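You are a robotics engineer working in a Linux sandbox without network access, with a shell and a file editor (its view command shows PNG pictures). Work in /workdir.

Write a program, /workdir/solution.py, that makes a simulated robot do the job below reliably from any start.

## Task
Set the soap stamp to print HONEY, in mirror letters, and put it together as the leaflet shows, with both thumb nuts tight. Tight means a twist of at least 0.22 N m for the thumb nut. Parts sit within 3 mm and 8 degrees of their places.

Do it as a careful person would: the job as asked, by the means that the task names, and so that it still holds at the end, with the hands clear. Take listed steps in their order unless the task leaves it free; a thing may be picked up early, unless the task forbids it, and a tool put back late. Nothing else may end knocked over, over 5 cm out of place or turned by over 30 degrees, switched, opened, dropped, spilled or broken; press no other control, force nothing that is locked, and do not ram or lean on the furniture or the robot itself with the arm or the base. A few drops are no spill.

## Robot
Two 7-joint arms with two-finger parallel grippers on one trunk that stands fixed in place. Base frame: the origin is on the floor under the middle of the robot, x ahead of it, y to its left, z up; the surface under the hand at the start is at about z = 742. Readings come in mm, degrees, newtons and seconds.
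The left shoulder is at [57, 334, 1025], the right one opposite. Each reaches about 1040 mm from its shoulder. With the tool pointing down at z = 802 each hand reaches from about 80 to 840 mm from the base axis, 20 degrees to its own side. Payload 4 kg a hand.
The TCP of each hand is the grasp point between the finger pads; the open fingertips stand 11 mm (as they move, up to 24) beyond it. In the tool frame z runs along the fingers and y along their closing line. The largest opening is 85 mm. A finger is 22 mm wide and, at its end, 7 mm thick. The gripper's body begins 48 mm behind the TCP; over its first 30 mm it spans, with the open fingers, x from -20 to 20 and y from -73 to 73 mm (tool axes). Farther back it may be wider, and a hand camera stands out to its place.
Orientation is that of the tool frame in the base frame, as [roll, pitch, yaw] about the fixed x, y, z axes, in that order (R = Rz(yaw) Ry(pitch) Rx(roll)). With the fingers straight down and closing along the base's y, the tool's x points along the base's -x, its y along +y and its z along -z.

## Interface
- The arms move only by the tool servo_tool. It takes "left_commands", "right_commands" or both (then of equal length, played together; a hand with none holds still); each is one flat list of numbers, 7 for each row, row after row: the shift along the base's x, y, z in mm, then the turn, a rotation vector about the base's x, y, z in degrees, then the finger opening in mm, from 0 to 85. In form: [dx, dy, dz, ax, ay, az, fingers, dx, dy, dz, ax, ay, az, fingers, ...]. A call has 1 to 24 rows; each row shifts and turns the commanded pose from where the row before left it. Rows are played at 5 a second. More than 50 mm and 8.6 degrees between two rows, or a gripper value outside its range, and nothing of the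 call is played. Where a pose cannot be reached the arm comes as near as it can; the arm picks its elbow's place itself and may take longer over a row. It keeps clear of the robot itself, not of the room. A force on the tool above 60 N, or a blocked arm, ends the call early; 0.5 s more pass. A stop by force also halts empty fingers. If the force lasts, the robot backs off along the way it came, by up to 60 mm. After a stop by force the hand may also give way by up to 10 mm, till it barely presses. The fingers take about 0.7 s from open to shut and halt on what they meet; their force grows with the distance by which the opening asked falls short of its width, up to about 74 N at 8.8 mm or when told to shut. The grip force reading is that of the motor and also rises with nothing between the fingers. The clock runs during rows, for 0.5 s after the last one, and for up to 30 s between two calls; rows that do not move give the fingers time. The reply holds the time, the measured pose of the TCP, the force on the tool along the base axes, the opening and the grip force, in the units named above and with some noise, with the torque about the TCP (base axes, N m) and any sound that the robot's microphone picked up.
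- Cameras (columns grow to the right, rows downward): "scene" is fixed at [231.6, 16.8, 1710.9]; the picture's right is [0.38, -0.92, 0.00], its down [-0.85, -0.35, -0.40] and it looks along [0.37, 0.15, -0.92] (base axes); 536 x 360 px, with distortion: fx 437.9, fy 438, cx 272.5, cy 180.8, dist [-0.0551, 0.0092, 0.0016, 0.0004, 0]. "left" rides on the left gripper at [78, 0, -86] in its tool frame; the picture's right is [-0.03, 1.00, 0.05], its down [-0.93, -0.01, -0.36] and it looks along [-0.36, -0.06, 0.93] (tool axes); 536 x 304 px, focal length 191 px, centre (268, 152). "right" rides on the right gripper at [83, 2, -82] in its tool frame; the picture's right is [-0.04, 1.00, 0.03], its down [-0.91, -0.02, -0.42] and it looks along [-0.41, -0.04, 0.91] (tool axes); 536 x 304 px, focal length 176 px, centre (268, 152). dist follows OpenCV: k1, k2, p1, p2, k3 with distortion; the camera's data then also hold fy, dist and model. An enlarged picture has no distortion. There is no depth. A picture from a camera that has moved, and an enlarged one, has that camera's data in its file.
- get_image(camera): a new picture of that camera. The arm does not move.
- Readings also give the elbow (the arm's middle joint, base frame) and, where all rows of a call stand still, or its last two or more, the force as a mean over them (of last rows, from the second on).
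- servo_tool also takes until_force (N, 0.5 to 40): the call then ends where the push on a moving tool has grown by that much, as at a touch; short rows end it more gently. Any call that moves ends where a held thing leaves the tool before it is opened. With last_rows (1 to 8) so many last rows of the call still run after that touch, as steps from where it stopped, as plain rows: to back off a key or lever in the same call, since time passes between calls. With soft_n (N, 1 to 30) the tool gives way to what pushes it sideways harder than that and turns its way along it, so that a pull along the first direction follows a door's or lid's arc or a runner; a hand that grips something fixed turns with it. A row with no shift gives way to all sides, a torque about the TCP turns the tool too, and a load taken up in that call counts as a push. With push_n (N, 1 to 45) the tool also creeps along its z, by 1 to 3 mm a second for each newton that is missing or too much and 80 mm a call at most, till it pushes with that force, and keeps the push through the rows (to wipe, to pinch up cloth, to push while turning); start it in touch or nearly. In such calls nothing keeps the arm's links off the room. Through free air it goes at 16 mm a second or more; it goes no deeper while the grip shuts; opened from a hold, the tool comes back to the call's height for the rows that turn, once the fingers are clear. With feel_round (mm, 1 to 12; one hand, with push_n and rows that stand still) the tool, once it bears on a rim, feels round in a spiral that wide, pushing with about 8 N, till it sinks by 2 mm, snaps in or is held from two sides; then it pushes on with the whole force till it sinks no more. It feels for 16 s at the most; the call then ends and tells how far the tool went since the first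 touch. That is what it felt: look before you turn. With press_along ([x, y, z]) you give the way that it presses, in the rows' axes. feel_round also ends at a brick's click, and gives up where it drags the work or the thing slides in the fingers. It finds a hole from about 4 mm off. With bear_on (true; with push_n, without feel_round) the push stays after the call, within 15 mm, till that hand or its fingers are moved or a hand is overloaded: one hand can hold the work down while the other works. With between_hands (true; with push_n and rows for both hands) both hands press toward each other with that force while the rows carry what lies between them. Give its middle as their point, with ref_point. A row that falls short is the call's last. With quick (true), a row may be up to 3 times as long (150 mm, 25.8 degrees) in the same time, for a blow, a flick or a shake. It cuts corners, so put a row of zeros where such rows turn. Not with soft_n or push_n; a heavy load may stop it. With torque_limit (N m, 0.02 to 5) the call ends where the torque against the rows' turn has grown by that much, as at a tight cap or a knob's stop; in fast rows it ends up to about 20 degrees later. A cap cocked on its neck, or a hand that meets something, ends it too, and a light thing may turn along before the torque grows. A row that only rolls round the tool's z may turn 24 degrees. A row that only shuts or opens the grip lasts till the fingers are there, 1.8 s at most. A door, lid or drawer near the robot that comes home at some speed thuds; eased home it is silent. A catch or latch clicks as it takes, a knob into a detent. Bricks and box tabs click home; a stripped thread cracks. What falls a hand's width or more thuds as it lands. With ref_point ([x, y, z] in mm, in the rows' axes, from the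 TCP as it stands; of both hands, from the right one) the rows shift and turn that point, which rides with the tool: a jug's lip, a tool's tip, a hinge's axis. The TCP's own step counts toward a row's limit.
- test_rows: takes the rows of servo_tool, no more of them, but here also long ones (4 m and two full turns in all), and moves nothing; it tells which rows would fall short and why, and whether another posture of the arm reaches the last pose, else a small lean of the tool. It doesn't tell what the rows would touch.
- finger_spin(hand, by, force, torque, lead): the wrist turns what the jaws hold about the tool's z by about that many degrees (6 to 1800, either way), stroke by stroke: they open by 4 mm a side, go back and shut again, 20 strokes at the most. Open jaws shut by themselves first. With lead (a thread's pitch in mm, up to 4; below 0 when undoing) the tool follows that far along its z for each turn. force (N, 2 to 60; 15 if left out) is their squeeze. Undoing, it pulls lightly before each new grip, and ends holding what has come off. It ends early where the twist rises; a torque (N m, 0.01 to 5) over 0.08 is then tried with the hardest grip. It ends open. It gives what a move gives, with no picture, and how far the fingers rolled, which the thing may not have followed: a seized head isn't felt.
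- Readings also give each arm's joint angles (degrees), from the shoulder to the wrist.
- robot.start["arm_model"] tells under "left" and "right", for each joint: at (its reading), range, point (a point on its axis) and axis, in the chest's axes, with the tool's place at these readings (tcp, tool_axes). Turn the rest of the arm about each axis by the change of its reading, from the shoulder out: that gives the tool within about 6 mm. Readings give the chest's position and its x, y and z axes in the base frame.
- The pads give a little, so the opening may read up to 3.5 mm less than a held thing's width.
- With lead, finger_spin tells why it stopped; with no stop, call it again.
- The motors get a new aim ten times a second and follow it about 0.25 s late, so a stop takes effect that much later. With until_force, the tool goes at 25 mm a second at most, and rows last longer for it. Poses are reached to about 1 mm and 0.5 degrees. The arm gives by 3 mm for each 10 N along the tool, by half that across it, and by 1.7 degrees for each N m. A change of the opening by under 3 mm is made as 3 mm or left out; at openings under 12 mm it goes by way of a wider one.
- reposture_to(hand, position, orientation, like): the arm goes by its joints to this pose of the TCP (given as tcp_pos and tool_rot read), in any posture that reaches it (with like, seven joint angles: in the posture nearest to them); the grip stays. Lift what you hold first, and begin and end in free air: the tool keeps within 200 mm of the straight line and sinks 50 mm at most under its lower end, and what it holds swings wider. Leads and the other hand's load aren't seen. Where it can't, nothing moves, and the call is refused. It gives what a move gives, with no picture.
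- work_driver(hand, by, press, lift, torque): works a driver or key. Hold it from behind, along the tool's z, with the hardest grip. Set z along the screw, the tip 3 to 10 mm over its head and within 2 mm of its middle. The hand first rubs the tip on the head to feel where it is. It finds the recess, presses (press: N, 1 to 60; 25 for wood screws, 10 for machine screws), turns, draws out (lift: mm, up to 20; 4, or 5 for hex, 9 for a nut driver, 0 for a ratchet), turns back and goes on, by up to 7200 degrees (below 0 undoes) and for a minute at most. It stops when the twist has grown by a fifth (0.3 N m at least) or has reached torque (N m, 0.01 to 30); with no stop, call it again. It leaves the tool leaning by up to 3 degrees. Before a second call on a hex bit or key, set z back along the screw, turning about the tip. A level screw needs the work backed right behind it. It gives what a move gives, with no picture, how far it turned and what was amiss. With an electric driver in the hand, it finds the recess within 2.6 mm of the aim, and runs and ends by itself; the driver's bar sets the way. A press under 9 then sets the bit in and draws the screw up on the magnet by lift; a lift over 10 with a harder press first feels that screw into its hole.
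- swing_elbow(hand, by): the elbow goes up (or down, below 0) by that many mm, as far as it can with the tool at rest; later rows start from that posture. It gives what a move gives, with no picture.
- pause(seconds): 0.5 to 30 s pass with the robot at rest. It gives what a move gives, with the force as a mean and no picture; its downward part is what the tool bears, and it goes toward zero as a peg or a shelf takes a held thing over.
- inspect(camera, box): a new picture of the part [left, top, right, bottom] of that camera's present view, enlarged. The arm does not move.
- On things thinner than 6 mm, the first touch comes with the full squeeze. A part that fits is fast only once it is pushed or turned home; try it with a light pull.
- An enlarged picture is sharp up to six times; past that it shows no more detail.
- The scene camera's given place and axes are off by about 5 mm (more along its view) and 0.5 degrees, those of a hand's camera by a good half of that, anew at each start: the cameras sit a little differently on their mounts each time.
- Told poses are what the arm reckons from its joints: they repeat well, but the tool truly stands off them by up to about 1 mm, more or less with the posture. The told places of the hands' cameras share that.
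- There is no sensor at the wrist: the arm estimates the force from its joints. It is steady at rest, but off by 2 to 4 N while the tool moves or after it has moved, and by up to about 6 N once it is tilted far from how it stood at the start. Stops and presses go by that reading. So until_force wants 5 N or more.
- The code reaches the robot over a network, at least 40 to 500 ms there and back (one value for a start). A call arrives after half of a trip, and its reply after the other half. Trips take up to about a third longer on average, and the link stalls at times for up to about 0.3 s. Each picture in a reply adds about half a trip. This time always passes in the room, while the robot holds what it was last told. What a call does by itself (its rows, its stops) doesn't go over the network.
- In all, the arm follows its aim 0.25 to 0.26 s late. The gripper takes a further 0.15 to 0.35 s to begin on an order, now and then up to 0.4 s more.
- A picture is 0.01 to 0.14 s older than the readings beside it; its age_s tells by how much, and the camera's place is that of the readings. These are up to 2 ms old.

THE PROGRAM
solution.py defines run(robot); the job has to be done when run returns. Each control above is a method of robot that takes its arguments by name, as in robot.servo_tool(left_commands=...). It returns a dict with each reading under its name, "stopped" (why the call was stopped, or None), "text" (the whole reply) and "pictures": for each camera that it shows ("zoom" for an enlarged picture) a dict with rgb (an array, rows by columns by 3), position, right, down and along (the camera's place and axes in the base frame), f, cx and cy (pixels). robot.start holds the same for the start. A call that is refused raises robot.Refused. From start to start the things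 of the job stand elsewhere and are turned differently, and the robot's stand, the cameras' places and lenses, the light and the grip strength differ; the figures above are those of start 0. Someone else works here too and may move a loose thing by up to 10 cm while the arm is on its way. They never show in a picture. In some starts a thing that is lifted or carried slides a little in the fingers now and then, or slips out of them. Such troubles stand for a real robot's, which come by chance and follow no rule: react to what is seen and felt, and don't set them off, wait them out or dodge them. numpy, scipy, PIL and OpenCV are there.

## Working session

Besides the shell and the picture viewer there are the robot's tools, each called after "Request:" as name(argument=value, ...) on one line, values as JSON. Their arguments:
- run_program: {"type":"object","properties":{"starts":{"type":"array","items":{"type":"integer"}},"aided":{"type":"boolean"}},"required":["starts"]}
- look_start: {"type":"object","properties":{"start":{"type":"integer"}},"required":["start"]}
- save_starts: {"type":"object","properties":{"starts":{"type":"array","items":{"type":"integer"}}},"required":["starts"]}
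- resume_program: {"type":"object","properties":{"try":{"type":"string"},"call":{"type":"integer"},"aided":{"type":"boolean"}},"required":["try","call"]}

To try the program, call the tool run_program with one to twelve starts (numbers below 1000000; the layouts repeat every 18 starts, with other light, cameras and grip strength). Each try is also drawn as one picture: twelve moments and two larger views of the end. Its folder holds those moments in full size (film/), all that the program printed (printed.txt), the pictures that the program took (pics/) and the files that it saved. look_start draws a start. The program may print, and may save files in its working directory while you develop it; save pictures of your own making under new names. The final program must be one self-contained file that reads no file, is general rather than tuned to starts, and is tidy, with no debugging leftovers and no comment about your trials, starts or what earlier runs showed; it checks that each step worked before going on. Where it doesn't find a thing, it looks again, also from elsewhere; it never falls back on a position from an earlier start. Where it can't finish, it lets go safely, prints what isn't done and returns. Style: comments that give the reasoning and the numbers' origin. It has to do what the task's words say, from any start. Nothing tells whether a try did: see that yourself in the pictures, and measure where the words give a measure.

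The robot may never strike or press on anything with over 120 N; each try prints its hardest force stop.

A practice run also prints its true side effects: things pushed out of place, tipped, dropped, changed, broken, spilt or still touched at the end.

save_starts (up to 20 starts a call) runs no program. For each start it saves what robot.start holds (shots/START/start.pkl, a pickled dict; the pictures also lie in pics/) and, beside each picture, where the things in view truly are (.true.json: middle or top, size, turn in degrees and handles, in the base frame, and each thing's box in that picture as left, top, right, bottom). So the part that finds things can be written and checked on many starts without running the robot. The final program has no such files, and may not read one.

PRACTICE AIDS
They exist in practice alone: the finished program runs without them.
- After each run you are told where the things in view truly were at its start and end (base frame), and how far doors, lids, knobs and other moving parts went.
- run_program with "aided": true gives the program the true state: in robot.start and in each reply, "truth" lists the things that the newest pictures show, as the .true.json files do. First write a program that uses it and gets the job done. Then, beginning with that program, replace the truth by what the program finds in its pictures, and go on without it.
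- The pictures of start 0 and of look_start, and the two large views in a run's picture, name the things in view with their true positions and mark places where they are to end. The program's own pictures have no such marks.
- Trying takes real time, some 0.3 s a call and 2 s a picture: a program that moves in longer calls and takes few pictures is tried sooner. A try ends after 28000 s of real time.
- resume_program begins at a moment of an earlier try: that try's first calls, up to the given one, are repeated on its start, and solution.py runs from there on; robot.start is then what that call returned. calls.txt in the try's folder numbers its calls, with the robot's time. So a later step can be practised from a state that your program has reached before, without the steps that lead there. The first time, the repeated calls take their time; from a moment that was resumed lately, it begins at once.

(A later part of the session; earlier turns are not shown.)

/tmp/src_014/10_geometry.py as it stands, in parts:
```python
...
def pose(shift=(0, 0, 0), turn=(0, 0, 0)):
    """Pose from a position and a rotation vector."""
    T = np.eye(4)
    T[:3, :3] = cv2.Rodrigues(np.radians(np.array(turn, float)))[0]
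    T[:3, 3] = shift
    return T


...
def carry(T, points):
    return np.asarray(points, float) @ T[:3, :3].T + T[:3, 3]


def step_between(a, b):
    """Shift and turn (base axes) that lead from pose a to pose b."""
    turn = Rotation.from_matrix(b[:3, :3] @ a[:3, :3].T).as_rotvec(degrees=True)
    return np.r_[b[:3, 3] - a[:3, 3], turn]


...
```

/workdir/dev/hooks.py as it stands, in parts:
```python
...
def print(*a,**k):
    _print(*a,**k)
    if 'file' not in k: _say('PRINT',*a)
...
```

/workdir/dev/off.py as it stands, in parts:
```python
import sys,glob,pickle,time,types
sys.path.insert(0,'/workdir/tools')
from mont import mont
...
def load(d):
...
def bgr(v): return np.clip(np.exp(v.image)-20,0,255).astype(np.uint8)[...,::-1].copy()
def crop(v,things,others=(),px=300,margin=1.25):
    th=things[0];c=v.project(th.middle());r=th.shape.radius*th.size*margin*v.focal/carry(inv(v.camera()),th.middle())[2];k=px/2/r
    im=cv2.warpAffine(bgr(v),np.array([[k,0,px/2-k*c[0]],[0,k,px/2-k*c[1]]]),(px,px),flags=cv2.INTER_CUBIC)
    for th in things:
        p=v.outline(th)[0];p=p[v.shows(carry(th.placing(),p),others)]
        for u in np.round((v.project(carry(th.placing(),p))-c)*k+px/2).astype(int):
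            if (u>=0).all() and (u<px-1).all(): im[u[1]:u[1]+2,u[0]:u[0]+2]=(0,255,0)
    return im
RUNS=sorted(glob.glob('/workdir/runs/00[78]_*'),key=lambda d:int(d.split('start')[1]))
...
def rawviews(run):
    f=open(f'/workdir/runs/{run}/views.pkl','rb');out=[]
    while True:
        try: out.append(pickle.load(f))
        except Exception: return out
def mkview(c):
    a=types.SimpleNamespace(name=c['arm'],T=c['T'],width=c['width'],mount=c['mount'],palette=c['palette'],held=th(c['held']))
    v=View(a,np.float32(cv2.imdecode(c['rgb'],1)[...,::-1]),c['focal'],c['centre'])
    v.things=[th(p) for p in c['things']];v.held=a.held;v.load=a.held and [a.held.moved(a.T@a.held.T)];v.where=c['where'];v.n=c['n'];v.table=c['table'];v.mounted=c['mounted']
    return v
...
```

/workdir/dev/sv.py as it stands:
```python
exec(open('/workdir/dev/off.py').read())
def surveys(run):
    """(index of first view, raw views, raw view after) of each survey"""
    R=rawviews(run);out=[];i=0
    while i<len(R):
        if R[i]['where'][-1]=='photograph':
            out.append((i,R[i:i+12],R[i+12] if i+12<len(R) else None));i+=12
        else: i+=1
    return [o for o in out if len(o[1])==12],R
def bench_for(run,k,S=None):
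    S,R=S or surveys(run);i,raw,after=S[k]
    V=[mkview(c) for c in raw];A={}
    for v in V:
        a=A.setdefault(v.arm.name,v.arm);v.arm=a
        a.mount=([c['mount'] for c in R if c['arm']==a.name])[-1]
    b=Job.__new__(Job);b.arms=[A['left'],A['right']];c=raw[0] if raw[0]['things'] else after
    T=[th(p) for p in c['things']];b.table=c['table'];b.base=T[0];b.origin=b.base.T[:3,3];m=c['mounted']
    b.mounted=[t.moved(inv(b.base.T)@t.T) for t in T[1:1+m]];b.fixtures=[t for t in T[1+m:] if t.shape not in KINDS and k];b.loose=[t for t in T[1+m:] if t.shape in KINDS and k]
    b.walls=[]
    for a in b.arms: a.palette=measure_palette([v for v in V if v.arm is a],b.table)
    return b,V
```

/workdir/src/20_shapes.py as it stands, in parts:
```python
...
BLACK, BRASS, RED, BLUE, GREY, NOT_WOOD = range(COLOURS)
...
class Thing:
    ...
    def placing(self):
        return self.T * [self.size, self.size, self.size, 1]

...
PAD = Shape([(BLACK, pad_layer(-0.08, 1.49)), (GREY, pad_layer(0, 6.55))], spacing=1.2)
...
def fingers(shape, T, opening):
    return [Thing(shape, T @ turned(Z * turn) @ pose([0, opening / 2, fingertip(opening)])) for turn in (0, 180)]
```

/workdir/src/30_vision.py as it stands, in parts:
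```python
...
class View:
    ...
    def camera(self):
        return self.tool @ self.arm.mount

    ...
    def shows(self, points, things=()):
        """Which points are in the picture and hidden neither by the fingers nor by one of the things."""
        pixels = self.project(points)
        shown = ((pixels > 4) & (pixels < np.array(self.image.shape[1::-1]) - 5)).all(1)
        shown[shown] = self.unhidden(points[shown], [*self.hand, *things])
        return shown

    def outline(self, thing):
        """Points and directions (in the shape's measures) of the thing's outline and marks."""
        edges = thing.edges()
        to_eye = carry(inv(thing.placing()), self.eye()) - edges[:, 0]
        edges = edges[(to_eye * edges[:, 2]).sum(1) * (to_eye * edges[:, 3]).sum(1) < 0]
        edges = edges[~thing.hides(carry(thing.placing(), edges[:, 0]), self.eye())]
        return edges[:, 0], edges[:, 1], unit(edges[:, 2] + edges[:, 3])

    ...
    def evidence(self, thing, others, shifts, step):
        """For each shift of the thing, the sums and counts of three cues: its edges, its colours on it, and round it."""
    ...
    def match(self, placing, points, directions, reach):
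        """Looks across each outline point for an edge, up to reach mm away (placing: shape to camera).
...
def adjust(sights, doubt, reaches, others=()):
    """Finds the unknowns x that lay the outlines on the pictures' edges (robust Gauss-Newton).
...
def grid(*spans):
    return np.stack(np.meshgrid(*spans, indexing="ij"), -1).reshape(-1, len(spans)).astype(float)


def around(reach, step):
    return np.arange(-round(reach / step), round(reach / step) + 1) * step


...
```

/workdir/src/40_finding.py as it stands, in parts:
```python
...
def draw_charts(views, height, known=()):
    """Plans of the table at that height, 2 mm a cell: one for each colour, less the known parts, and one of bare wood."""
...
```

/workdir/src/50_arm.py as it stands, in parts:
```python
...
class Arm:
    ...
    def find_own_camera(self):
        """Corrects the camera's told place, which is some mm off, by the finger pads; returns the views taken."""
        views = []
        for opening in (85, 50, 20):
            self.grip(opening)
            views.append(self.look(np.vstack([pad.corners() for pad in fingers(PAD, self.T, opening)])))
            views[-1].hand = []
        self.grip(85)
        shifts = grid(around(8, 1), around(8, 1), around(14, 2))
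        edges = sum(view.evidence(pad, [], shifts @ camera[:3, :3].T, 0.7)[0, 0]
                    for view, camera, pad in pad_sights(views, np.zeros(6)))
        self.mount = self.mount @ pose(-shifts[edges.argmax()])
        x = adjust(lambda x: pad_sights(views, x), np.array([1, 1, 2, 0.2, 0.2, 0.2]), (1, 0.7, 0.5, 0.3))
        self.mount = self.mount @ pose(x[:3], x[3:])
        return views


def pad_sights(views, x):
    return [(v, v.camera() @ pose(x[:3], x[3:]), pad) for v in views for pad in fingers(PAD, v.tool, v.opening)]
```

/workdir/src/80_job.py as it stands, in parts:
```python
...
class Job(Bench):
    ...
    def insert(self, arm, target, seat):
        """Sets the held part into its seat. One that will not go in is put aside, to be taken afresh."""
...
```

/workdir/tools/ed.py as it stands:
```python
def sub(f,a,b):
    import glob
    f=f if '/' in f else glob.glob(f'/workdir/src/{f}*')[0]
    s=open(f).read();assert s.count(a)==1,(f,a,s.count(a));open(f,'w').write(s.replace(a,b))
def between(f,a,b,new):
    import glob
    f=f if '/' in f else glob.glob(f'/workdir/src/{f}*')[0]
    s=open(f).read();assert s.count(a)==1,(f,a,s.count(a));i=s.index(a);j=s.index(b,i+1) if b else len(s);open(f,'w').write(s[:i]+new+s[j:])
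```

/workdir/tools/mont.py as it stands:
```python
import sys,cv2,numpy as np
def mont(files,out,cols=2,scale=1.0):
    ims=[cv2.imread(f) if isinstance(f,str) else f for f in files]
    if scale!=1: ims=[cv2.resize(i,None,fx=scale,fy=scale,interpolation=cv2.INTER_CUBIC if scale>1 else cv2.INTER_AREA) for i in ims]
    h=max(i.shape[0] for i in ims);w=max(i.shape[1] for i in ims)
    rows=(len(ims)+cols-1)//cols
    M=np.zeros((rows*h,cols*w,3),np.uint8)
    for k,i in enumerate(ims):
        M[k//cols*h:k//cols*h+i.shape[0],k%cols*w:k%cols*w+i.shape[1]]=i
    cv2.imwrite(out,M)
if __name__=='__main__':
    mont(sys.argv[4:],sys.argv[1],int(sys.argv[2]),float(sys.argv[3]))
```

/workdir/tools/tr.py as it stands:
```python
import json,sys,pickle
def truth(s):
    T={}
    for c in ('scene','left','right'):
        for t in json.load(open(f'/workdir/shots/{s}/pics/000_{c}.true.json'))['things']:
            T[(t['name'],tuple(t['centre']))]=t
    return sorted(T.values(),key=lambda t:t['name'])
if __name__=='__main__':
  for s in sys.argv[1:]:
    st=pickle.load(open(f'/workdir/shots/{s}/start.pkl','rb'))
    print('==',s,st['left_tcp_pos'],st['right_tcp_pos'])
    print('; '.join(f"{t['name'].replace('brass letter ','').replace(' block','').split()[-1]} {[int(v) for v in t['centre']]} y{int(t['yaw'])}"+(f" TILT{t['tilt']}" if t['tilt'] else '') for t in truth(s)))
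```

View /workdir/runs/015_start8/film.png

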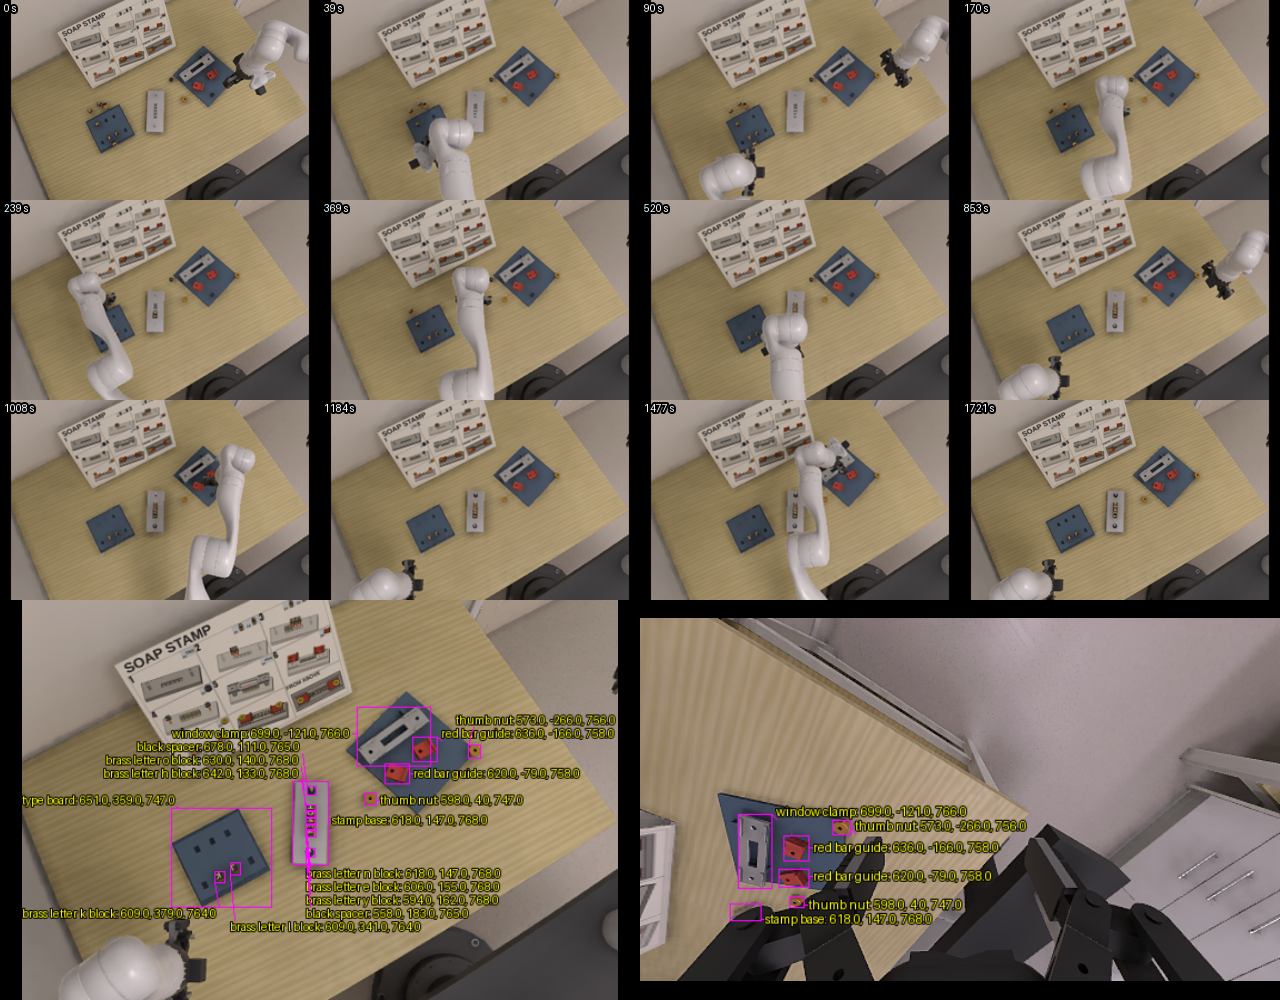

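```bash
cd /workdir && cat > dev/c1.py <<'E'
exec(open('/workdir/dev/sv.py').read())
run=sys.argv[1]
R=rawviews(run)
ims=[]
for h in ('left','right'):
    own=[c for c in R if c['arm']==h]
    print(h,'told',own[0]['mount'][:3,3],'pads',step_between(own[0]['mount'],own[3]['mount']),'final',step_between(own[0]['mount'],own[-1]['mount']),own[0]['focal'])
    for c in own[:3]:
        c=dict(c,mount=own[3]['mount']);v=mkview(c);v.hand=[]
        for p in fingers(PAD,v.tool,v.opening): ims.append(crop(v,[p],px=260))
cv2.imwrite('/workdir/pics/c1.png',np.vstack([np.hstack(ims[:6]),np.hstack(ims[6:])]))
E
python dev/c1.py 015_start8; for r in 1 3 4 9 11 17; do python - <<E
exec(open('/workdir/dev/sv.py').read())
R=rawviews('015_start$r')
for h in ('left','right'):
    own=[c for c in R if c['arm']==h]
    print($r,h,'pads',step_between(own[0]['mount'],own[3]['mount']),'final',step_between(own[0]['mount'],own[-1]['mount']))
E
done
```

```text
left told [ 75.85  -3.1  -85.07] pads [ 0.7   0.94  4.11 -0.1   0.43 -0.15] final [ 0.56  0.52  3.93 -0.15  0.53 -0.38] 836.5
right told [ 81.7  -1.5 -85.2] pads [-4.61 -2.86 10.9  -0.15  0.01 -0.2 ] final [-4.46 -3.03 11.09 -0.15 -0.11 -0.31] 667.8
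1 left pads [-2.51  0.52  3.6  -0.02 -0.02 -0.1 ] final [-2.94  0.31  3.19 -0.11  0.33 -0.16]
1 right pads [ 1.04 -2.55 -1.88  0.05 -0.09  0.03] final [ 1.05 -3.01 -1.95 -0.22 -0.08 -0.02]
3 left pads [ 0.32 -1.87  1.01 -0.01  0.27  0.16] final [ 0.16 -1.91  0.7   0.04  0.4   0.09]
3 right pads [-3.08  0.22  3.21  0.07  0.23 -0.04] final [-3.3   0.37  3.05  0.09  0.39  0.03]
4 left pads [ 2.39  1.49  0.5   0.04  0.14 -0.23] final [ 2.35  1.34  0.48  0.06  0.15 -0.34]
4 right pads [-0.23  0.74  0.04 -0.17  0.19 -0.2 ] final [-0.1   1.3   0.26 -0.03  0.08  0.04]
9 left pads [0.39 0.4  4.73 0.02 0.07 0.09] final [ 0.62  0.32  5.02 -0.05 -0.13  0.1 ]
9 right pads [-2.03  0.36  3.    0.17  0.32 -0.06] final [-2.1   0.84  2.91  0.37  0.37  0.06]
11 left pads [-2.99  0.3   3.09  0.26 -0.23 -0.15] final [-2.52  0.14  3.52  0.25 -0.57 -0.26]
11 right pads [ 2.86 -2.96 -2.47  0.17  0.2  -0.23] final [ 2.45 -3.17 -2.98  0.13  0.52 -0.33]
17 left pads [ 0.02 -1.1  -0.1  -0.27  0.19  0.07] final [ 0.23 -1.2   0.12 -0.29  0.03  0.02]
17 right pads [-0.92 -0.58  0.67 -0.2   0.3   0.18] final [-0.95 -0.54  0.6  -0.12  0.35  0.11]
```

View /workdir/pics/c1.png

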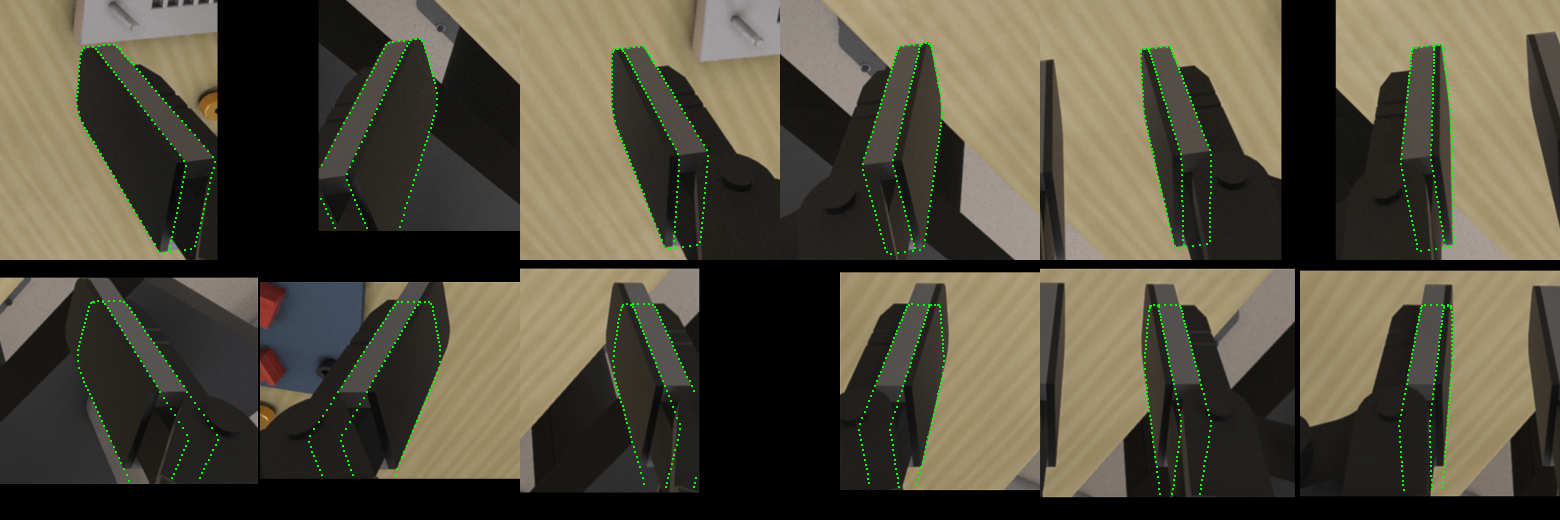

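```bash
cd /workdir && ls runs/*/views.pkl | wc -l; ls runs/*/views.pkl | tr '\n' ' '; ls runs/00[78]_*/log.pkl | wc -l; cat > dev/c2.py <<'E'
exec(open('/workdir/dev/off.py').read())
import os
out={}
for p in sorted(glob.glob('/workdir/runs/*/views.pkl')):
    run=p.split('/')[-2];f=open(p,'rb');R=[]
    try:
        for i in range(19): R.append(pickle.load(f))
    except Exception: pass
    s=int(run.split('start')[1])
    for h in ('left','right'):
        own=[c for c in R if c['arm']==h and c['where'][-1]=='find_own_camera']
        if len(own)==3: out[s,h]=own
pickle.dump(out,open('/workdir/dev/pads.pkl','wb'));print(sorted({s for s,h in out}))
s,A,V=load(RUNS[0]);print([v.tag for v in V])
E
python dev/c2.py
```

```text
20
runs/012_start0/views.pkl runs/012_start16/views.pkl runs/012_start2/views.pkl runs/013_start15/views.pkl runs/013_start16/views.pkl runs/013_start2/views.pkl runs/013_start20/views.pkl runs/013_start33/views.pkl runs/013_start34/views.pkl runs/014_start0/views.pkl runs/014_start1/views.pkl runs/014_start13/views.pkl runs/014_start2/views.pkl runs/015_start1/views.pkl runs/015_start11/views.pkl runs/015_start17/views.pkl runs/015_start3/views.pkl runs/015_start4/views.pkl runs/015_start8/views.pkl runs/015_start9/views.pkl 13
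[0, 1, 2, 3, 4, 8, 9, 11, 13, 16, 17]
['fing', 'fing', 'fing', 'survey', 'survey', 'survey', 'survey', 'survey', 'leaflet', 'fing', 'fing', 'fing', 'survey', 'survey', 'survey', 'survey', 'survey']
```

```bash
cd /workdir && cat > dev/c2.py <<'E'
exec(open('/workdir/dev/off.py').read())
out={}
for d in RUNS:
    s,A,V=load(d)
    for h in A:
        out[s,h]=[dict(n=0,arm=h,T=v.tool,width=v.opening,mount=A[h].mount,palette=(.3,.1,-.4),held=None,things=[],mounted=0,table=742,where=[],focal=v.focal,centre=v.centre+.5,
          rgb=cv2.imencode('.png',bgr(v))[1]) for v in V if v.tag=='fing' and v.arm is A[h]]
for p in sorted(glob.glob('/workdir/runs/*/views.pkl')):
    run=p.split('/')[-2];f=open(p,'rb');R=[]
    try:
        for i in range(6): R.append(pickle.load(f))
    except Exception: pass
    s=int(run.split('start')[1])
    for h in ('left','right'):
        own=[c for c in R if c['arm']==h]
        if len(own)==3 and own[2]['width']<25: out[s,h]=own
pickle.dump(out,open('/workdir/dev/pads.pkl','wb'));print(sorted({s for s,h in out}))
E
python dev/c2.py; cat > dev/c3.py <<'E'
exec(open('/workdir/dev/off.py').read())
P=pickle.load(open('/workdir/dev/pads.pkl','rb'))
shifts=grid(around(8,1),around(8,1),around(14,2))
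for key in sorted(P):
    views=[mkview(dict(c,palette=(.3,.1,-.4),table=742,mounted=0)) for c in P[key]];arm=views[0].arm
    for v in views: v.arm=arm;v.hand=[]
    told=arm.mount
    E=np.array([view.evidence(pad,[],shifts@camera[:3,:3].T,0.7)[0] for view,camera,pad in pad_sights(views,np.zeros(6))])
    e=E[:,0].sum(0);n=E[:,1].sum(0)
    res=[]
    ee=e.copy()
    for k in range(4):
        i=ee.argmax();ee[norm(shifts-shifts[i],axis=1)<4]=0
        arm.mount=told@pose(-shifts[i])
        x=adjust(lambda x:pad_sights(views,x),np.array([1,1,2,.2,.2,.2]),(1,.7,.5,.3));arm.mount=arm.mount@pose(x[:3],x[3:])
        # inliers
        tot=hit=0
        for v,cam,pad in pad_sights(views,np.zeros(6)):
            p,d,_=v.outline(pad);sh=v.shows(carry(pad.placing(),p));pl=inv(cam)@pad.placing()
            q,nn,px=v.match(pl,p[sh],d[sh],0.3);tot+=sh.sum();hit+=len(q)
        res.append('%s e%.0f/%.2f in%.2f'%((inv(told)@arm.mount)[:3,3].round(1),e[i],e[i]/n[i],hit/tot))
    print(key,' | '.join(res[:3]))
E
python dev/c3.py
```

```text
[0, 1, 2, 3, 4, 5, 6, 7, 8, 9, 10, 11, 13, 16, 17, 18, 19]
(0, 'left') [-0.2 -0.9 -5.5] e318/0.70 in0.87 | [-0.1 -1.9 -3.3] e240/0.54 in0.65 | [ -0.3   0.8 -10. ] e237/0.56 in0.64
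(0, 'right') [-1.7  2.7 -8.2] e305/0.68 in0.87 | [ -1.9   4.5 -12.1] e244/0.58 in0.66 | [-1.6  1.  -4.4] e237/0.52 in0.62
(1, 'left') [0.3 0.8 4.3] e261/0.60 in0.90 | [ 0.6  2.9 -0.3] e229/0.54 in0.64 | [ 0.2 -0.8  7.9] e216/0.52 in0.63
(1, 'right') [-2.4 -0.1 -2.3] e283/0.62 in0.91 | [-2.2  1.4 -5.5] e248/0.56 in0.70 | [-2.8 -2.   2.1] e229/0.51 in0.68
(2, 'left') [-1.9  0.8  2.2] e296/0.66 in0.90 | [-1.8  2.6 -1. ] e210/0.49 in0.62 | [-1.9 -0.6  4.8] e209/0.50 in0.65
(2, 'right') [ 0.5  1.9 -2.1] e255/0.56 in0.92 | [0.5 0.2 1.6] e217/0.48 in0.69 | [ 0.6  3.2 -5.4] e209/0.47 in0.67
(3, 'left') [-1.8 -0.9  0.6] e300/0.66 in0.89 | [-2.1 -2.6  3.1] e229/0.52 in0.63 | [-1.8  1.  -3.2] e224/0.49 in0.54
(3, 'right') [0.6 1.  4.3] e255/0.59 in0.92 | [0.3 2.9 0.8] e207/0.47 in0.60 | [ 0.6 -0.7  6.9] e200/0.49 in0.65
(4, 'left') [ 1.7 -2.2 -0.7] e308/0.68 in0.89 | [ 1.5 -1.1 -3.2] e243/0.53 in0.65 | [ 2.5 -5.7  5.8] e212/0.50 in0.64
(4, 'right') [0.8 0.1 0.1] e263/0.57 in0.88 | [ 1.   1.9 -3.4] e194/0.42 in0.60 | [ 0.8 -1.9  3.3] e193/0.43 in0.63
(5, 'left') [ 0.9  1.1 -3.2] e295/0.73 in0.93 | [ 1.   2.9 -7.4] e236/0.53 in0.62 | [ 0.9  0.5 -2.1] e227/0.60 in0.79
(5, 'right') [1.3 1.  0.7] e267/0.65 in0.94 | [ 1.5 -0.6  3.7] e220/0.58 in0.70 | [ 0.6  3.6 -5.8] e214/0.49 in0.56
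(6, 'left') [-1.5  0.1 -4.1] e241/0.60 in0.90 | [-1.8  1.8 -8.3] e224/0.53 in0.59 | [-1.2 -1.6 -0.6] e210/0.55 in0.67
(6, 'right') [-2.4 -0.5  1.4] e237/0.63 in0.94 | [-3.   1.8 -3.6] e210/0.50 in0.58 | [-2.1 -2.1  5.6] e199/0.57 in0.70
(7, 'left') [ 0.2 -1.   0.5] e247/0.62 in0.93 | [ 0.1 -1.3  0.9] e213/0.57 in0.87 | [ 0.8  1.  -5.2] e209/0.49 in0.55
(7, 'right') [-0.6  2.5  0.9] e238/0.62 in0.91 | [-0.4  3.5 -0.8] e199/0.48 in0.66 | [-0.5  6.  -5.2] e177/0.40 in0.54
(8, 'left') [ 0.5 -2.3  3.5] e307/0.69 in0.90 | [ 0.9 -1.3  0.3] e230/0.51 in0.61 | [-0.1 -5.2  9.5] e220/0.52 in0.68
(8, 'right') [-3.4 -0.6 11.8] e188/0.48 in0.62 | [-3.3  1.1  8.1] e185/0.42 in0.61 | [-2.6  7.7 -5.4] e161/0.42 in0.56
(9, 'left') [ 0.  -2.5  4. ] e332/0.77 in0.93 | [ 0.1 -0.9  0.7] e237/0.52 in0.66 | [-0.2 -4.9  8.2] e190/0.46 in0.68
(9, 'right') [0.3 0.7 3.6] e331/0.73 in0.89 | [ 0.9  3.9 -4.9] e183/0.42 in0.51 | [-0.8 -3.7 14. ] e160/0.42 in0.57
(10, 'left') [1.9 0.1 1.1] e262/0.69 in0.94 | [ 1.7  1.6 -2.4] e214/0.53 in0.65 | [ 1.9 -0.1  1.2] e212/0.60 in0.94
(10, 'right') [ 1.6  0.9 -3. ] e276/0.65 in0.91 | [ 1.6  0.8 -3. ] e235/0.59 in0.91 | [ 1.2  2.8 -7. ] e230/0.52 in0.63
(11, 'left') [-0.   1.7  4. ] e321/0.72 in0.94 | [-0.   3.   0.6] e254/0.56 in0.70 | [-0.2 -0.2  8.6] e221/0.52 in0.73
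(11, 'right') [-3.2 -1.3 -3.4] e335/0.73 in0.91 | [-2.9 -3.  -0.7] e228/0.52 in0.67 | [-3.4  0.5 -6.7] e217/0.48 in0.65
(13, 'left') [-1.2  0.5  0.7] e228/0.50 in0.89 | [-1.4  2.9 -5.2] e201/0.44 in0.53 | [-1.3 -0.4  2.9] e186/0.42 in0.63
(13, 'right') [ 2.8  0.3 -2.7] e277/0.61 in0.92 | [ 2.5  2.5 -7.9] e230/0.50 in0.64 | [ 3.2 -1.8  1.9] e229/0.52 in0.70
(16, 'left') [ 0.8 -1.7  3.9] e319/0.71 in0.89 | [ 1.8  1.7 -3.5] e188/0.41 in0.51 | [ 0.  -6.6 13.3] e175/0.44 in0.57
(16, 'right') [-3.1 -1.5  1.7] e305/0.70 in0.92 | [-3.1  0.2 -1.7] e236/0.52 in0.66 | [-3.1 -3.7  6.3] e206/0.50 in0.69
(17, 'left') [-1.1  0.1 -0.2] e332/0.73 in0.90 | [-1.4 -2.7  4.7] e217/0.48 in0.61 | [-0.4  3.1 -5.4] e217/0.47 in0.54
(17, 'right') [-0.6  0.6  1. ] e280/0.62 in0.89 | [-0.5  1.4 -1. ] e221/0.49 in0.69 | [-0.7 -1.6  5.8] e215/0.52 in0.65
(18, 'left') [-2.1 -0.3  3.7] e248/0.75 in0.98 | [-2.2  0.4  2.1] e199/0.55 in0.74 | [-2.1 -1.   5. ] e177/0.59 in0.82
(18, 'right') [ 0.9  1.  -1.9] e310/0.77 in0.92 | [ 0.9  2.8 -5.3] e229/0.52 in0.61 | [ 0.9  4.9 -9. ] e216/0.49 in0.52
(19, 'left') [0.7 0.8 1.3] e257/0.72 in0.95 | [ 0.6  1.6 -0.5] e215/0.55 in0.71 | [ 0.8 -1.2  4.8] e189/0.58 in0.74
(19, 'right') [ 1.1  0.1 -0.2] e254/0.65 in0.89 | [ 1.   1.8 -3.9] e225/0.54 in0.60 | [ 1.1  3.7 -7.6] e198/0.45 in0.50
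```

```bash
cd /workdir && cat > dev/c4.py <<'E'
exec(open('/workdir/dev/off.py').read())
P=pickle.load(open('/workdir/dev/pads.pkl','rb'))
shifts=grid(around(12,.5),around(12,.5),around(24,1))
key=(8,'right')
views=[mkview(dict(c,palette=(.3,.1,-.4),table=742,mounted=0)) for c in P[key]];arm=views[0].arm
for v in views: v.arm=arm;v.hand=[]
told=arm.mount;print([v.opening for v in views],[v.image.shape for v in views])
E=np.array([view.evidence(pad,[],shifts@camera[:3,:3].T,0.7)[0] for view,camera,pad in pad_sights(views,np.zeros(6))])
e=E[:,0].sum(0);n=E[:,1].sum(0);ee=e.copy()
for k in range(6):
    i=ee.argmax();ee[norm(shifts-shifts[i],axis=1)<3]=0;print(-shifts[i],e[i],e[i]/n[i])
E
python dev/c4.py
```

```text
[85.0, 50.3, 20.3] [(304, 1072, 3), (304, 536, 3), (304, 536, 3)]
[-2.5  3.   3. ] 303.33 0.6773782938811969
[-2.5  5.  -0. ] 223.39 0.5114825414997137
[-2.5  2.   6. ] 215.91 0.47852393617021277
[-3.   0.5  9. ] 189.85 0.44686359891726496
[-3.  -0.5 12. ] 187.81 0.4712923462986198
[-2.5  6.5 -3. ] 181.75 0.4456295206571044
```

```bash
cd /workdir && cat > dev/c4.py <<'E'
exec(open('/workdir/dev/off.py').read())
P=pickle.load(open('/workdir/dev/pads.pkl','rb'))
rng=np.random.default_rng(0)
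shifts=grid(around(8,.4),around(8,.5),around(14,1))
worst=[]
for key in sorted(P):
    views=[mkview(dict(c,palette=(.3,.1,-.4),table=742,mounted=0)) for c in P[key]];arm=views[0].arm
    for v in views: v.arm=arm;v.hand=[]
    told=arm.mount;res=[];mar=[];t=time.time()
    for k in range(4):
        arm.mount=told@pose(rng.uniform(-1,1,3),rng.normal(0,.25,3)*(k>1))
        e=sum(view.evidence(pad,[],shifts@camera[:3,:3].T,0.7)[0,0] for view,camera,pad in pad_sights(views,np.zeros(6)))
        i=e.argmax();mar.append(e[i]/e[norm(shifts-shifts[i],axis=1)>3].max())
        arm.mount=arm.mount@pose(-shifts[i])
        x=adjust(lambda x:pad_sights(views,x),np.array([1,1,2,.3,.3,.3]),(1,.7,.5,.3));arm.mount=arm.mount@pose(x[:3],x[3:])
        res.append((inv(told)@arm.mount)[:3,3])
    print(key,np.mean(res,0),'spread %.2f'%np.ptp(res,axis=0).max(),'margin %.2f'%min(mar),'%.1fs'%((time.time()-t)/4))
import resource;print(resource.getrusage(0).ru_maxrss/1024)
E
python dev/c4.py | sort -k1,1 | awk '{print}' | cut -c1-90
```

```text
(0, 'left') [-0.26 -0.87 -5.55] spread 0.32 margin 1.18 0.6s
(0, 'right') [-1.68  2.87 -8.26] spread 0.39 margin 1.14 0.6s
(1, 'left') [0.3  0.74 4.37] spread 0.27 margin 1.25 0.6s
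(1, 'right') [-2.38 -0.06 -2.3 ] spread 0.18 margin 1.27 0.6s
(10, 'left') [1.91 0.2  1.07] spread 0.26 margin 1.19 0.6s
(10, 'right') [ 1.54  0.91 -3.01] spread 0.29 margin 1.22 0.6s
(11, 'left') [-0.01  1.56  4.02] spread 0.40 margin 1.23 0.6s
(11, 'right') [-3.18 -1.13 -3.42] spread 0.42 margin 1.26 0.6s
(13, 'left') [-1.15  0.52  0.73] spread 0.17 margin 1.28 0.6s
(13, 'right') [ 2.86  0.32 -2.74] spread 0.17 margin 1.26 0.6s
(16, 'left') [ 0.83 -1.46  3.82] spread 0.20 margin 1.33 0.6s
(16, 'right') [-3.04 -1.21  1.61] spread 0.37 margin 1.23 0.6s
(17, 'left') [-1.09  0.21 -0.19] spread 0.30 margin 1.27 0.6s
(17, 'right') [-0.58  0.78  0.89] spread 0.11 margin 1.26 0.6s
(18, 'left') [-2.11 -0.15  3.59] spread 0.14 margin 1.21 0.6s
(18, 'right') [ 0.86  1.06 -1.91] spread 0.42 margin 1.20 0.6s
(19, 'left') [0.63 0.81 1.23] spread 0.28 margin 1.19 0.6s
(19, 'right') [ 1.24  0.2  -0.23] spread 0.20 margin 1.23 0.6s
(2, 'left') [-1.9   0.77  2.24] spread 0.17 margin 1.27 0.6s
(2, 'right') [ 0.55  1.92 -2.11] spread 0.42 margin 1.26 0.6s
(3, 'left') [-1.8  -0.79  0.55] spread 0.13 margin 1.21 0.6s
(3, 'right') [0.54 1.09 4.28] spread 0.27 margin 1.31 0.6s
(4, 'left') [ 1.58 -2.08 -0.77] spread 0.23 margin 1.26 0.6s
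(4, 'right') [0.73 0.18 0.1 ] spread 0.27 margin 1.32 0.6s
(5, 'left') [ 0.85  1.22 -3.2 ] spread 0.27 margin 1.23 0.6s
(5, 'right') [1.34 1.09 0.65] spread 0.04 margin 1.23 0.6s
(6, 'left') [-1.52  0.41 -4.21] spread 0.17 margin 1.23 0.6s
(6, 'right') [-2.45 -0.43  1.42] spread 0.23 margin 1.27 0.6s
(7, 'left') [ 0.2  -0.99  0.52] spread 0.14 margin 1.25 0.6s
(7, 'right') [-0.76  2.63  0.88] spread 0.19 margin 1.27 0.6s
(8, 'left') [ 0.46 -2.01  3.39] spread 0.15 margin 1.29 0.6s
(8, 'right') [-3.31  3.83  3.32] spread 0.22 margin 1.13 0.6s
(9, 'left') [ 0.05 -2.48  4.01] spread 0.18 margin 1.23 0.6s
(9, 'right') [0.3  0.86 3.5 ] spread 0.53 margin 1.26 0.6s
351.4375
```

```bash
cd /workdir && python - <<'E'
import sys;sys.path.insert(0,'/workdir/tools')
from ed import *
sub('50',"shifts = grid(around(8, 1), around(8, 1), around(14, 2))","shifts = grid(around(8, 0.4), around(8, 0.5), around(14, 1))  # this near, an edge is only 0.6 mm wide")
sub('50',"np.array([1, 1, 2, 0.2, 0.2, 0.2])","np.array([1, 1, 2, 0.3, 0.3, 0.3])")
E
grep -v "reply\|SITS\|BASE d\|SLIDE\|SEEN\|HOLD" runs/015_start17/log.txt | cut -c1-170 | grep -v "^    [KLYHON] \|^    nut\|^    spacer\|^    guide\|^    clamp\|^    leaf\|^    fitt\|^    base" | head -60
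```

```text
[168 166 v17]   LEANING [514.   354.   748.43] block [510.7 353.3 738. ] y-86.0 t88.6 s0.39
[168 166 v17]   LEANING [280.   208.   748.43] block [268.5 217.2 736.1] y-176.7 t50.7 s0.14
[168 166 v17]   LEANING [284.   186.   748.43] block [291.6 180.9 761.7] y-177.6 t72.0 s0.13
[168 166 v17]   LEANING [280.   230.   748.43] block [277.  220.6 747.2] y-177.0 t54.0 s0.15
[168 166 v17]   LEANING [514.   356.   768.43] block [510.9 353.1 742.7] y-83.2 t87.0 s0.32
[168 166 v17]   LEANING [290.   224.   768.43] block [292.7 225.2 767.2] y5.4 t43.6 s0.14
[168 166 v17]   LEANING [292.   202.   768.43] block [299.8 209.9 774.5] y-177.9 t59.4 s0.14
[168 166 v17]   LEANING [296.   180.   768.43] block [301.2 183.8 774.1] y-177.6 t63.4 s0.13
[168 166 v17]   LEANING [514.   358.   788.43] block [512.4 355.6 763.8] y-75.0 t95.1 s0.23
[168 166 v17]   LEANING [ 332.   -196.    788.43] block [ 323.6 -203.8  773.7] y-176.5 t37.9 s0.13
[168 166 v17]   LEANING [306.   232.   788.43] block [297.6 232.2 774.3] y-176.6 t48.1 s0.15
[168 166 v17]   LEANING [ 334.   -218.    788.43] block [ 336.9 -221.1  792.3] y-176.3 t37.8 s0.13
[168 166 v17] STOCK table 732.4 size 1.045 wall 558
    type_board [636.  424.8 739. ] y-82.4 t0.0 s0.44
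    E [580.6 480.4 758.2] y96.7 t0.0 s0.44
    block [511.  353.  739.8] y115.4 t90.0 s0.39
[168 166 v17] PLAN left Y [758.3 437.8 749.2] y-45.0 t0.0 s0.60 -> Y [695.6 207.1 763.6] y-41.2 t0.0 s0.00 w23.0 tilt 0/0 tip [ 0.   0.  13.6] final
[192 230 v21]   STAMP 0.69 [0. 0. 0.]
[203 248 v22]   LOWER 12 short 3.9 [-0.4  0.4] F [-0.2  0.3 -1.5]
[205 251 v22]   LOWER 12 short 4.4 [0.3 0.3] F [-2.7  1.2  0.2]
[216 264 v23]   LOWER 12 short -0.8 [-0.3 -0.1] F [-2.4  1.1  2.6]
[225 276 v25] PRINT Looking again: no hand can take the letter block E to its place.
[362 397 v37]   SEEK d [ 0.1 -0.3  0. ]
[362 397 v37]   LEANING [514.   354.   748.43] block [511.4 353.4 740. ] y-87.7 t95.4 s0.29
[362 397 v37]   LEANING [280.   192.   748.43] block [277.9 198.4 747.7] y-176.9 t50.5 s0.16
[362 397 v37]   LEANING [892.   174.   748.43] block [883.8 175.5 749.6] y-115.1 t126.5 s0.23
[362 397 v37]   LEANING [282.   170.   748.43] block [290. 164. 761.] y-177.1 t54.6 s0.14
[362 397 v37]   LEANING [510.   354.   768.43] block [509.7 354.4 759.5] y-82.8 t94.9 s0.19
[362 397 v37]   LEANING [288.   200.   768.43] block [295.5 203.8 772.8] y-177.3 t50.8 s0.16
[362 397 v37]   LEANING [290.   178.   768.43] block [298.2 167.8 773. ] y-177.3 t59.5 s0.14
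[362 397 v37]   LEANING [292.   156.   768.43] block [299.3 162.  774. ] y-177.0 t54.7 s0.16
[362 397 v37]   LEANING [508.   356.   788.43] block [508.  355.3 775. ] y0.8 t140.1 s0.16
[362 397 v37]   LEANING [ 318.   -110.    788.43] block [ 320.7 -114.   788.8] y5.4 t38.8 s0.14
[362 397 v37]   LEANING [308.    74.   788.43] block [312.6  83.9 793.6] y-176.4 t39.7 s0.17
[362 397 v37]   LEANING [302.   208.   788.43] block [299.6 209.2 779.1] y-177.1 t45.6 s0.15
[362 397 v37] STOCK table 732.4 size 1.045 wall 558
    type_board [636.1 425.1 739.3] y-82.3 t0.0 s0.40
    E [580.7 480.2 758.3] y96.8 t0.0 s0.49
    block [510.8 353.  739.2] y-29.3 t90.0 s0.31
[362 397 v37] PRINT Looking again: no hand can take the letter block E to its place.
[386 443 v39]   WAY 1 3.2
[386 443 v39]   WAY 1 3.2
[386 443 v39]   WAY 2 -4.5
[386 443 v39]   WAY 2 -2.0
[397 452 v40]   WAY 1 -3.2
[397 452 v40]   WAY 1 -3.2
[397 452 v40]   WAY 2 -3.2
[397 452 v40]   WAY 2 -3.1
[408 461 v41]   WAY 1 -3.2
[408 461 v41]   WAY 1 -3.2
[408 461 v41]   WAY 2 -3.2
[408 461 v41]   WAY 2 -3.0
[453 501 v45]   WAY 1 -3.2
[453 501 v45]   WAY 1 -3.2
[453 501 v45]   WAY 2 -3.2
[453 501 v45]   WAY 2 -3.2
[464 509 v46]   WAY 1 -3.2
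[464 509 v46]   WAY 1 -3.2
[464 509 v46]   WAY 2 -3.2
[464 509 v46]   WAY 2 -3.1
```

```bash
cd /workdir && grep "STOCK\|PRINT\|PLAN\|END" runs/015_start17/log.txt | cut -c1-150; grep -A14 -m1 STOCK runs/015_start17/log.txt | cut -c1-70; ls runs/015_start17 shots/17 shots/17/pics; python - <<'E'
exec(open('/workdir/dev/sv.py').read())
S,R=surveys('015_start17')
ims=[cv2.resize(bgr(mkview(c)),None,fx=.45,fy=.45,interpolation=cv2.INTER_AREA) for c in S[0][1][:2]]
sc=cv2.imread(glob.glob('/workdir/shots/17/pics/*scene.png')[0]);sc=cv2.resize(sc,(ims[0].shape[1],int(360*ims[0].shape[1]/536)))
b,V=bench_for('015_start17',0,(S,R))
ch,wood=draw_charts(V,b.table+16)
w=np.uint8(np.dstack([ch[BLUE],wood*.6,ch[BRASS]])*255)[::-1,::-1];w=cv2.resize(w,sc.shape[1::-1])
cv2.imwrite('/workdir/pics/w.png',np.vstack([np.hstack(ims),np.hstack([sc,w])]))
E
```

```text
[168 166 v17] STOCK table 732.4 size 1.045 wall 558
[168 166 v17] PLAN left Y [758.3 437.8 749.2] y-45.0 t0.0 s0.60 -> Y [695.6 207.1 763.6] y-41.2 t0.0 s0.00 w23.0 tilt 0/0 tip [ 0.   0.  13.6] final
[225 276 v25] PRINT Looking again: no hand can take the letter block E to its place.
[362 397 v37] STOCK table 732.4 size 1.045 wall 558
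[362 397 v37] PRINT Looking again: no hand can take the letter block E to its place.
[499 549 v49] STOCK table 732.4 size 1.045 wall 558
[499 549 v49] PRINT Looking again: no hand can take the letter block E to its place.
[635 695 v61] STOCK table 732.4 size 1.045 wall 578
[635 695 v61] PLAN left E [580.9 480.9 758.3] y97.3 t0.0 s0.56 -> E [450.    0.  750.7] y-60.0 t0.0 s0.56 w16.7 tilt 15/15 tip [-3.7 -0.  24. ] 
[671 781 v67] PLAN left E [450.6  -0.5 750.7] y-60.0 t0.0 s0.54 -> E [707.2 196.7 763.6] y-41.2 t0.0 s0.00 w16.7 tilt 0/0 tip [ 4.7  0.  23.2] final
[714 841 v74] PLAN left N [646.4 309.1 749.8] y24.9 t0.0 s0.68 -> N [719.1 186.2 763.6] y-41.2 t0.0 s0.00 w16.7 tilt 0/0 tip [ 4.7  0.  23.2] final
[754 900 v81] PLAN left O [714.7 324.2 749.6] y115.4 t0.0 s0.78 -> O [730.9 176.2 763.6] y138.8 t0.0 s0.00 w16.7 tilt 0/0 tip [-4.7  0.  23.2] final
[797 961 v88] PLAN left block [511.1 352.9 738.4] y-71.4 t90.0 s0.43 -> block [450.    0.  739.7] y0.0 t90.0 s0.43 w23.0 tilt 0/0 tip [-3.1  0.  16.7]
[835 1022 v94] PLAN right block [450.7  -2.  739.7] y-106.4 t90.0 s0.56 -> block [450.    0.  750.7] y-30.0 t0.0 s0.56 w23.0 tilt 30/60 tip [ 0.9  0. 
[843 1040 v96] PLAN right H [449.9  -0.6 739.7] y-106.4 t90.0 s0.60 -> H [450.    0.  750.7] y-60.0 t0.0 s0.60 w23.0 tilt 30/60 tip [ 0.9  0.  17.2] 
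[875 1097 v102] PLAN left H [450.    0.3 750.7] y-59.9 t0.0 s0.54 -> H [742.5 165.9 763.6] y-41.2 t0.0 s0.00 w16.7 tilt 7/7 tip [ 5.3  0.  23.8] final
[940 1200 v111] PLAN left spacer [788.3   3.7 738.6] y148.3 t0.0 s0.75 -> spacer [631.1 261.9 760.1] y153.0 t0.0 s0.00 w20.9 tilt 30/30 tip [-4.9  0. 
[979 1268 v118] PLAN left spacer [624.8 -35.  746.7] y-46.7 t180.0 s0.61 -> spacer [747.2 158.8 760.1] y-26.6 t180.0 s0.00 w20.9 tilt 0/0 tip [-5.   0
[1018 1329 v125] PLAN left clamp [714.2 -19.3 757.7] y-87.8 t0.0 s0.51 -> clamp [689.  210.5 772.7] y-41.6 t0.0 s0.00 w52.3 tilt 15/15 tip [ 1.6  0.  
[1087 1403 v132] PLAN left guide [626.1 -85.7 750.4] y151.2 t0.0 s0.73 -> guide [640.3 253.7 783.6] y138.3 t0.0 s0.00 w37.6 tilt 0/0 tip [-13.6   0.  
[1139 1471 v139] PLAN left guide [641.5  31.8 750.2] y175.4 t0.0 s0.67 -> guide [737.2 167.3 783.6] y-41.7 t0.0 s0.00 w37.6 tilt 0/0 tip [-13.6   0.  
[168 166 v17] STOCK table 732.4 size 1.045 wall 558
    base [719.2 186.4 763.8] y-41.2 t0.0 s0.00
    leaflet [938.7 257.4 858. ] y4.1 t0.0 s0.27
    type_board [636.  424.8 739. ] y-82.4 t0.0 s0.44
    fittings_board [660.3 -41.3 740. ] y-85.7 t0.0 s0.37
    clamp [714.4 -19.3 756.4] y-87.8 t0.0 s0.52
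    guide [626.3 -85.9 749.7] y151.1 t0.0 s0.74
    guide [641.5  31.6 749.6] y175.8 t0.0 s0.68
    nut [596.8  43.7 747. ] y13.6 t0.0 s0.75
    nut [577.4 -14.6 746.9] y5.5 t0.0 s0.67
    O [714.3 324.2 749.7] y115.5 t0.0 s0.67
    Y [758.3 437.8 749.2] y-45.0 t0.0 s0.60
    N [646.3 309.1 749.7] y24.9 t0.0 s0.57
    L [591.5 397.4 758.3] y97.6 t0.0 s0.53
    K [586.  439.1 758.1] y-83.1 t0.0 s0.45
runs/015_start17:
calls.txt
film
film.png
log.txt
printed.txt
solution.py
views.pkl

shots/17:
pics
start.pkl

shots/17/pics:
000_left.json
000_left.png
000_left.true.json
000_right.json
000_right.png
000_right.true.json
000_scene.json
000_scene.png
000_scene.true.json
```

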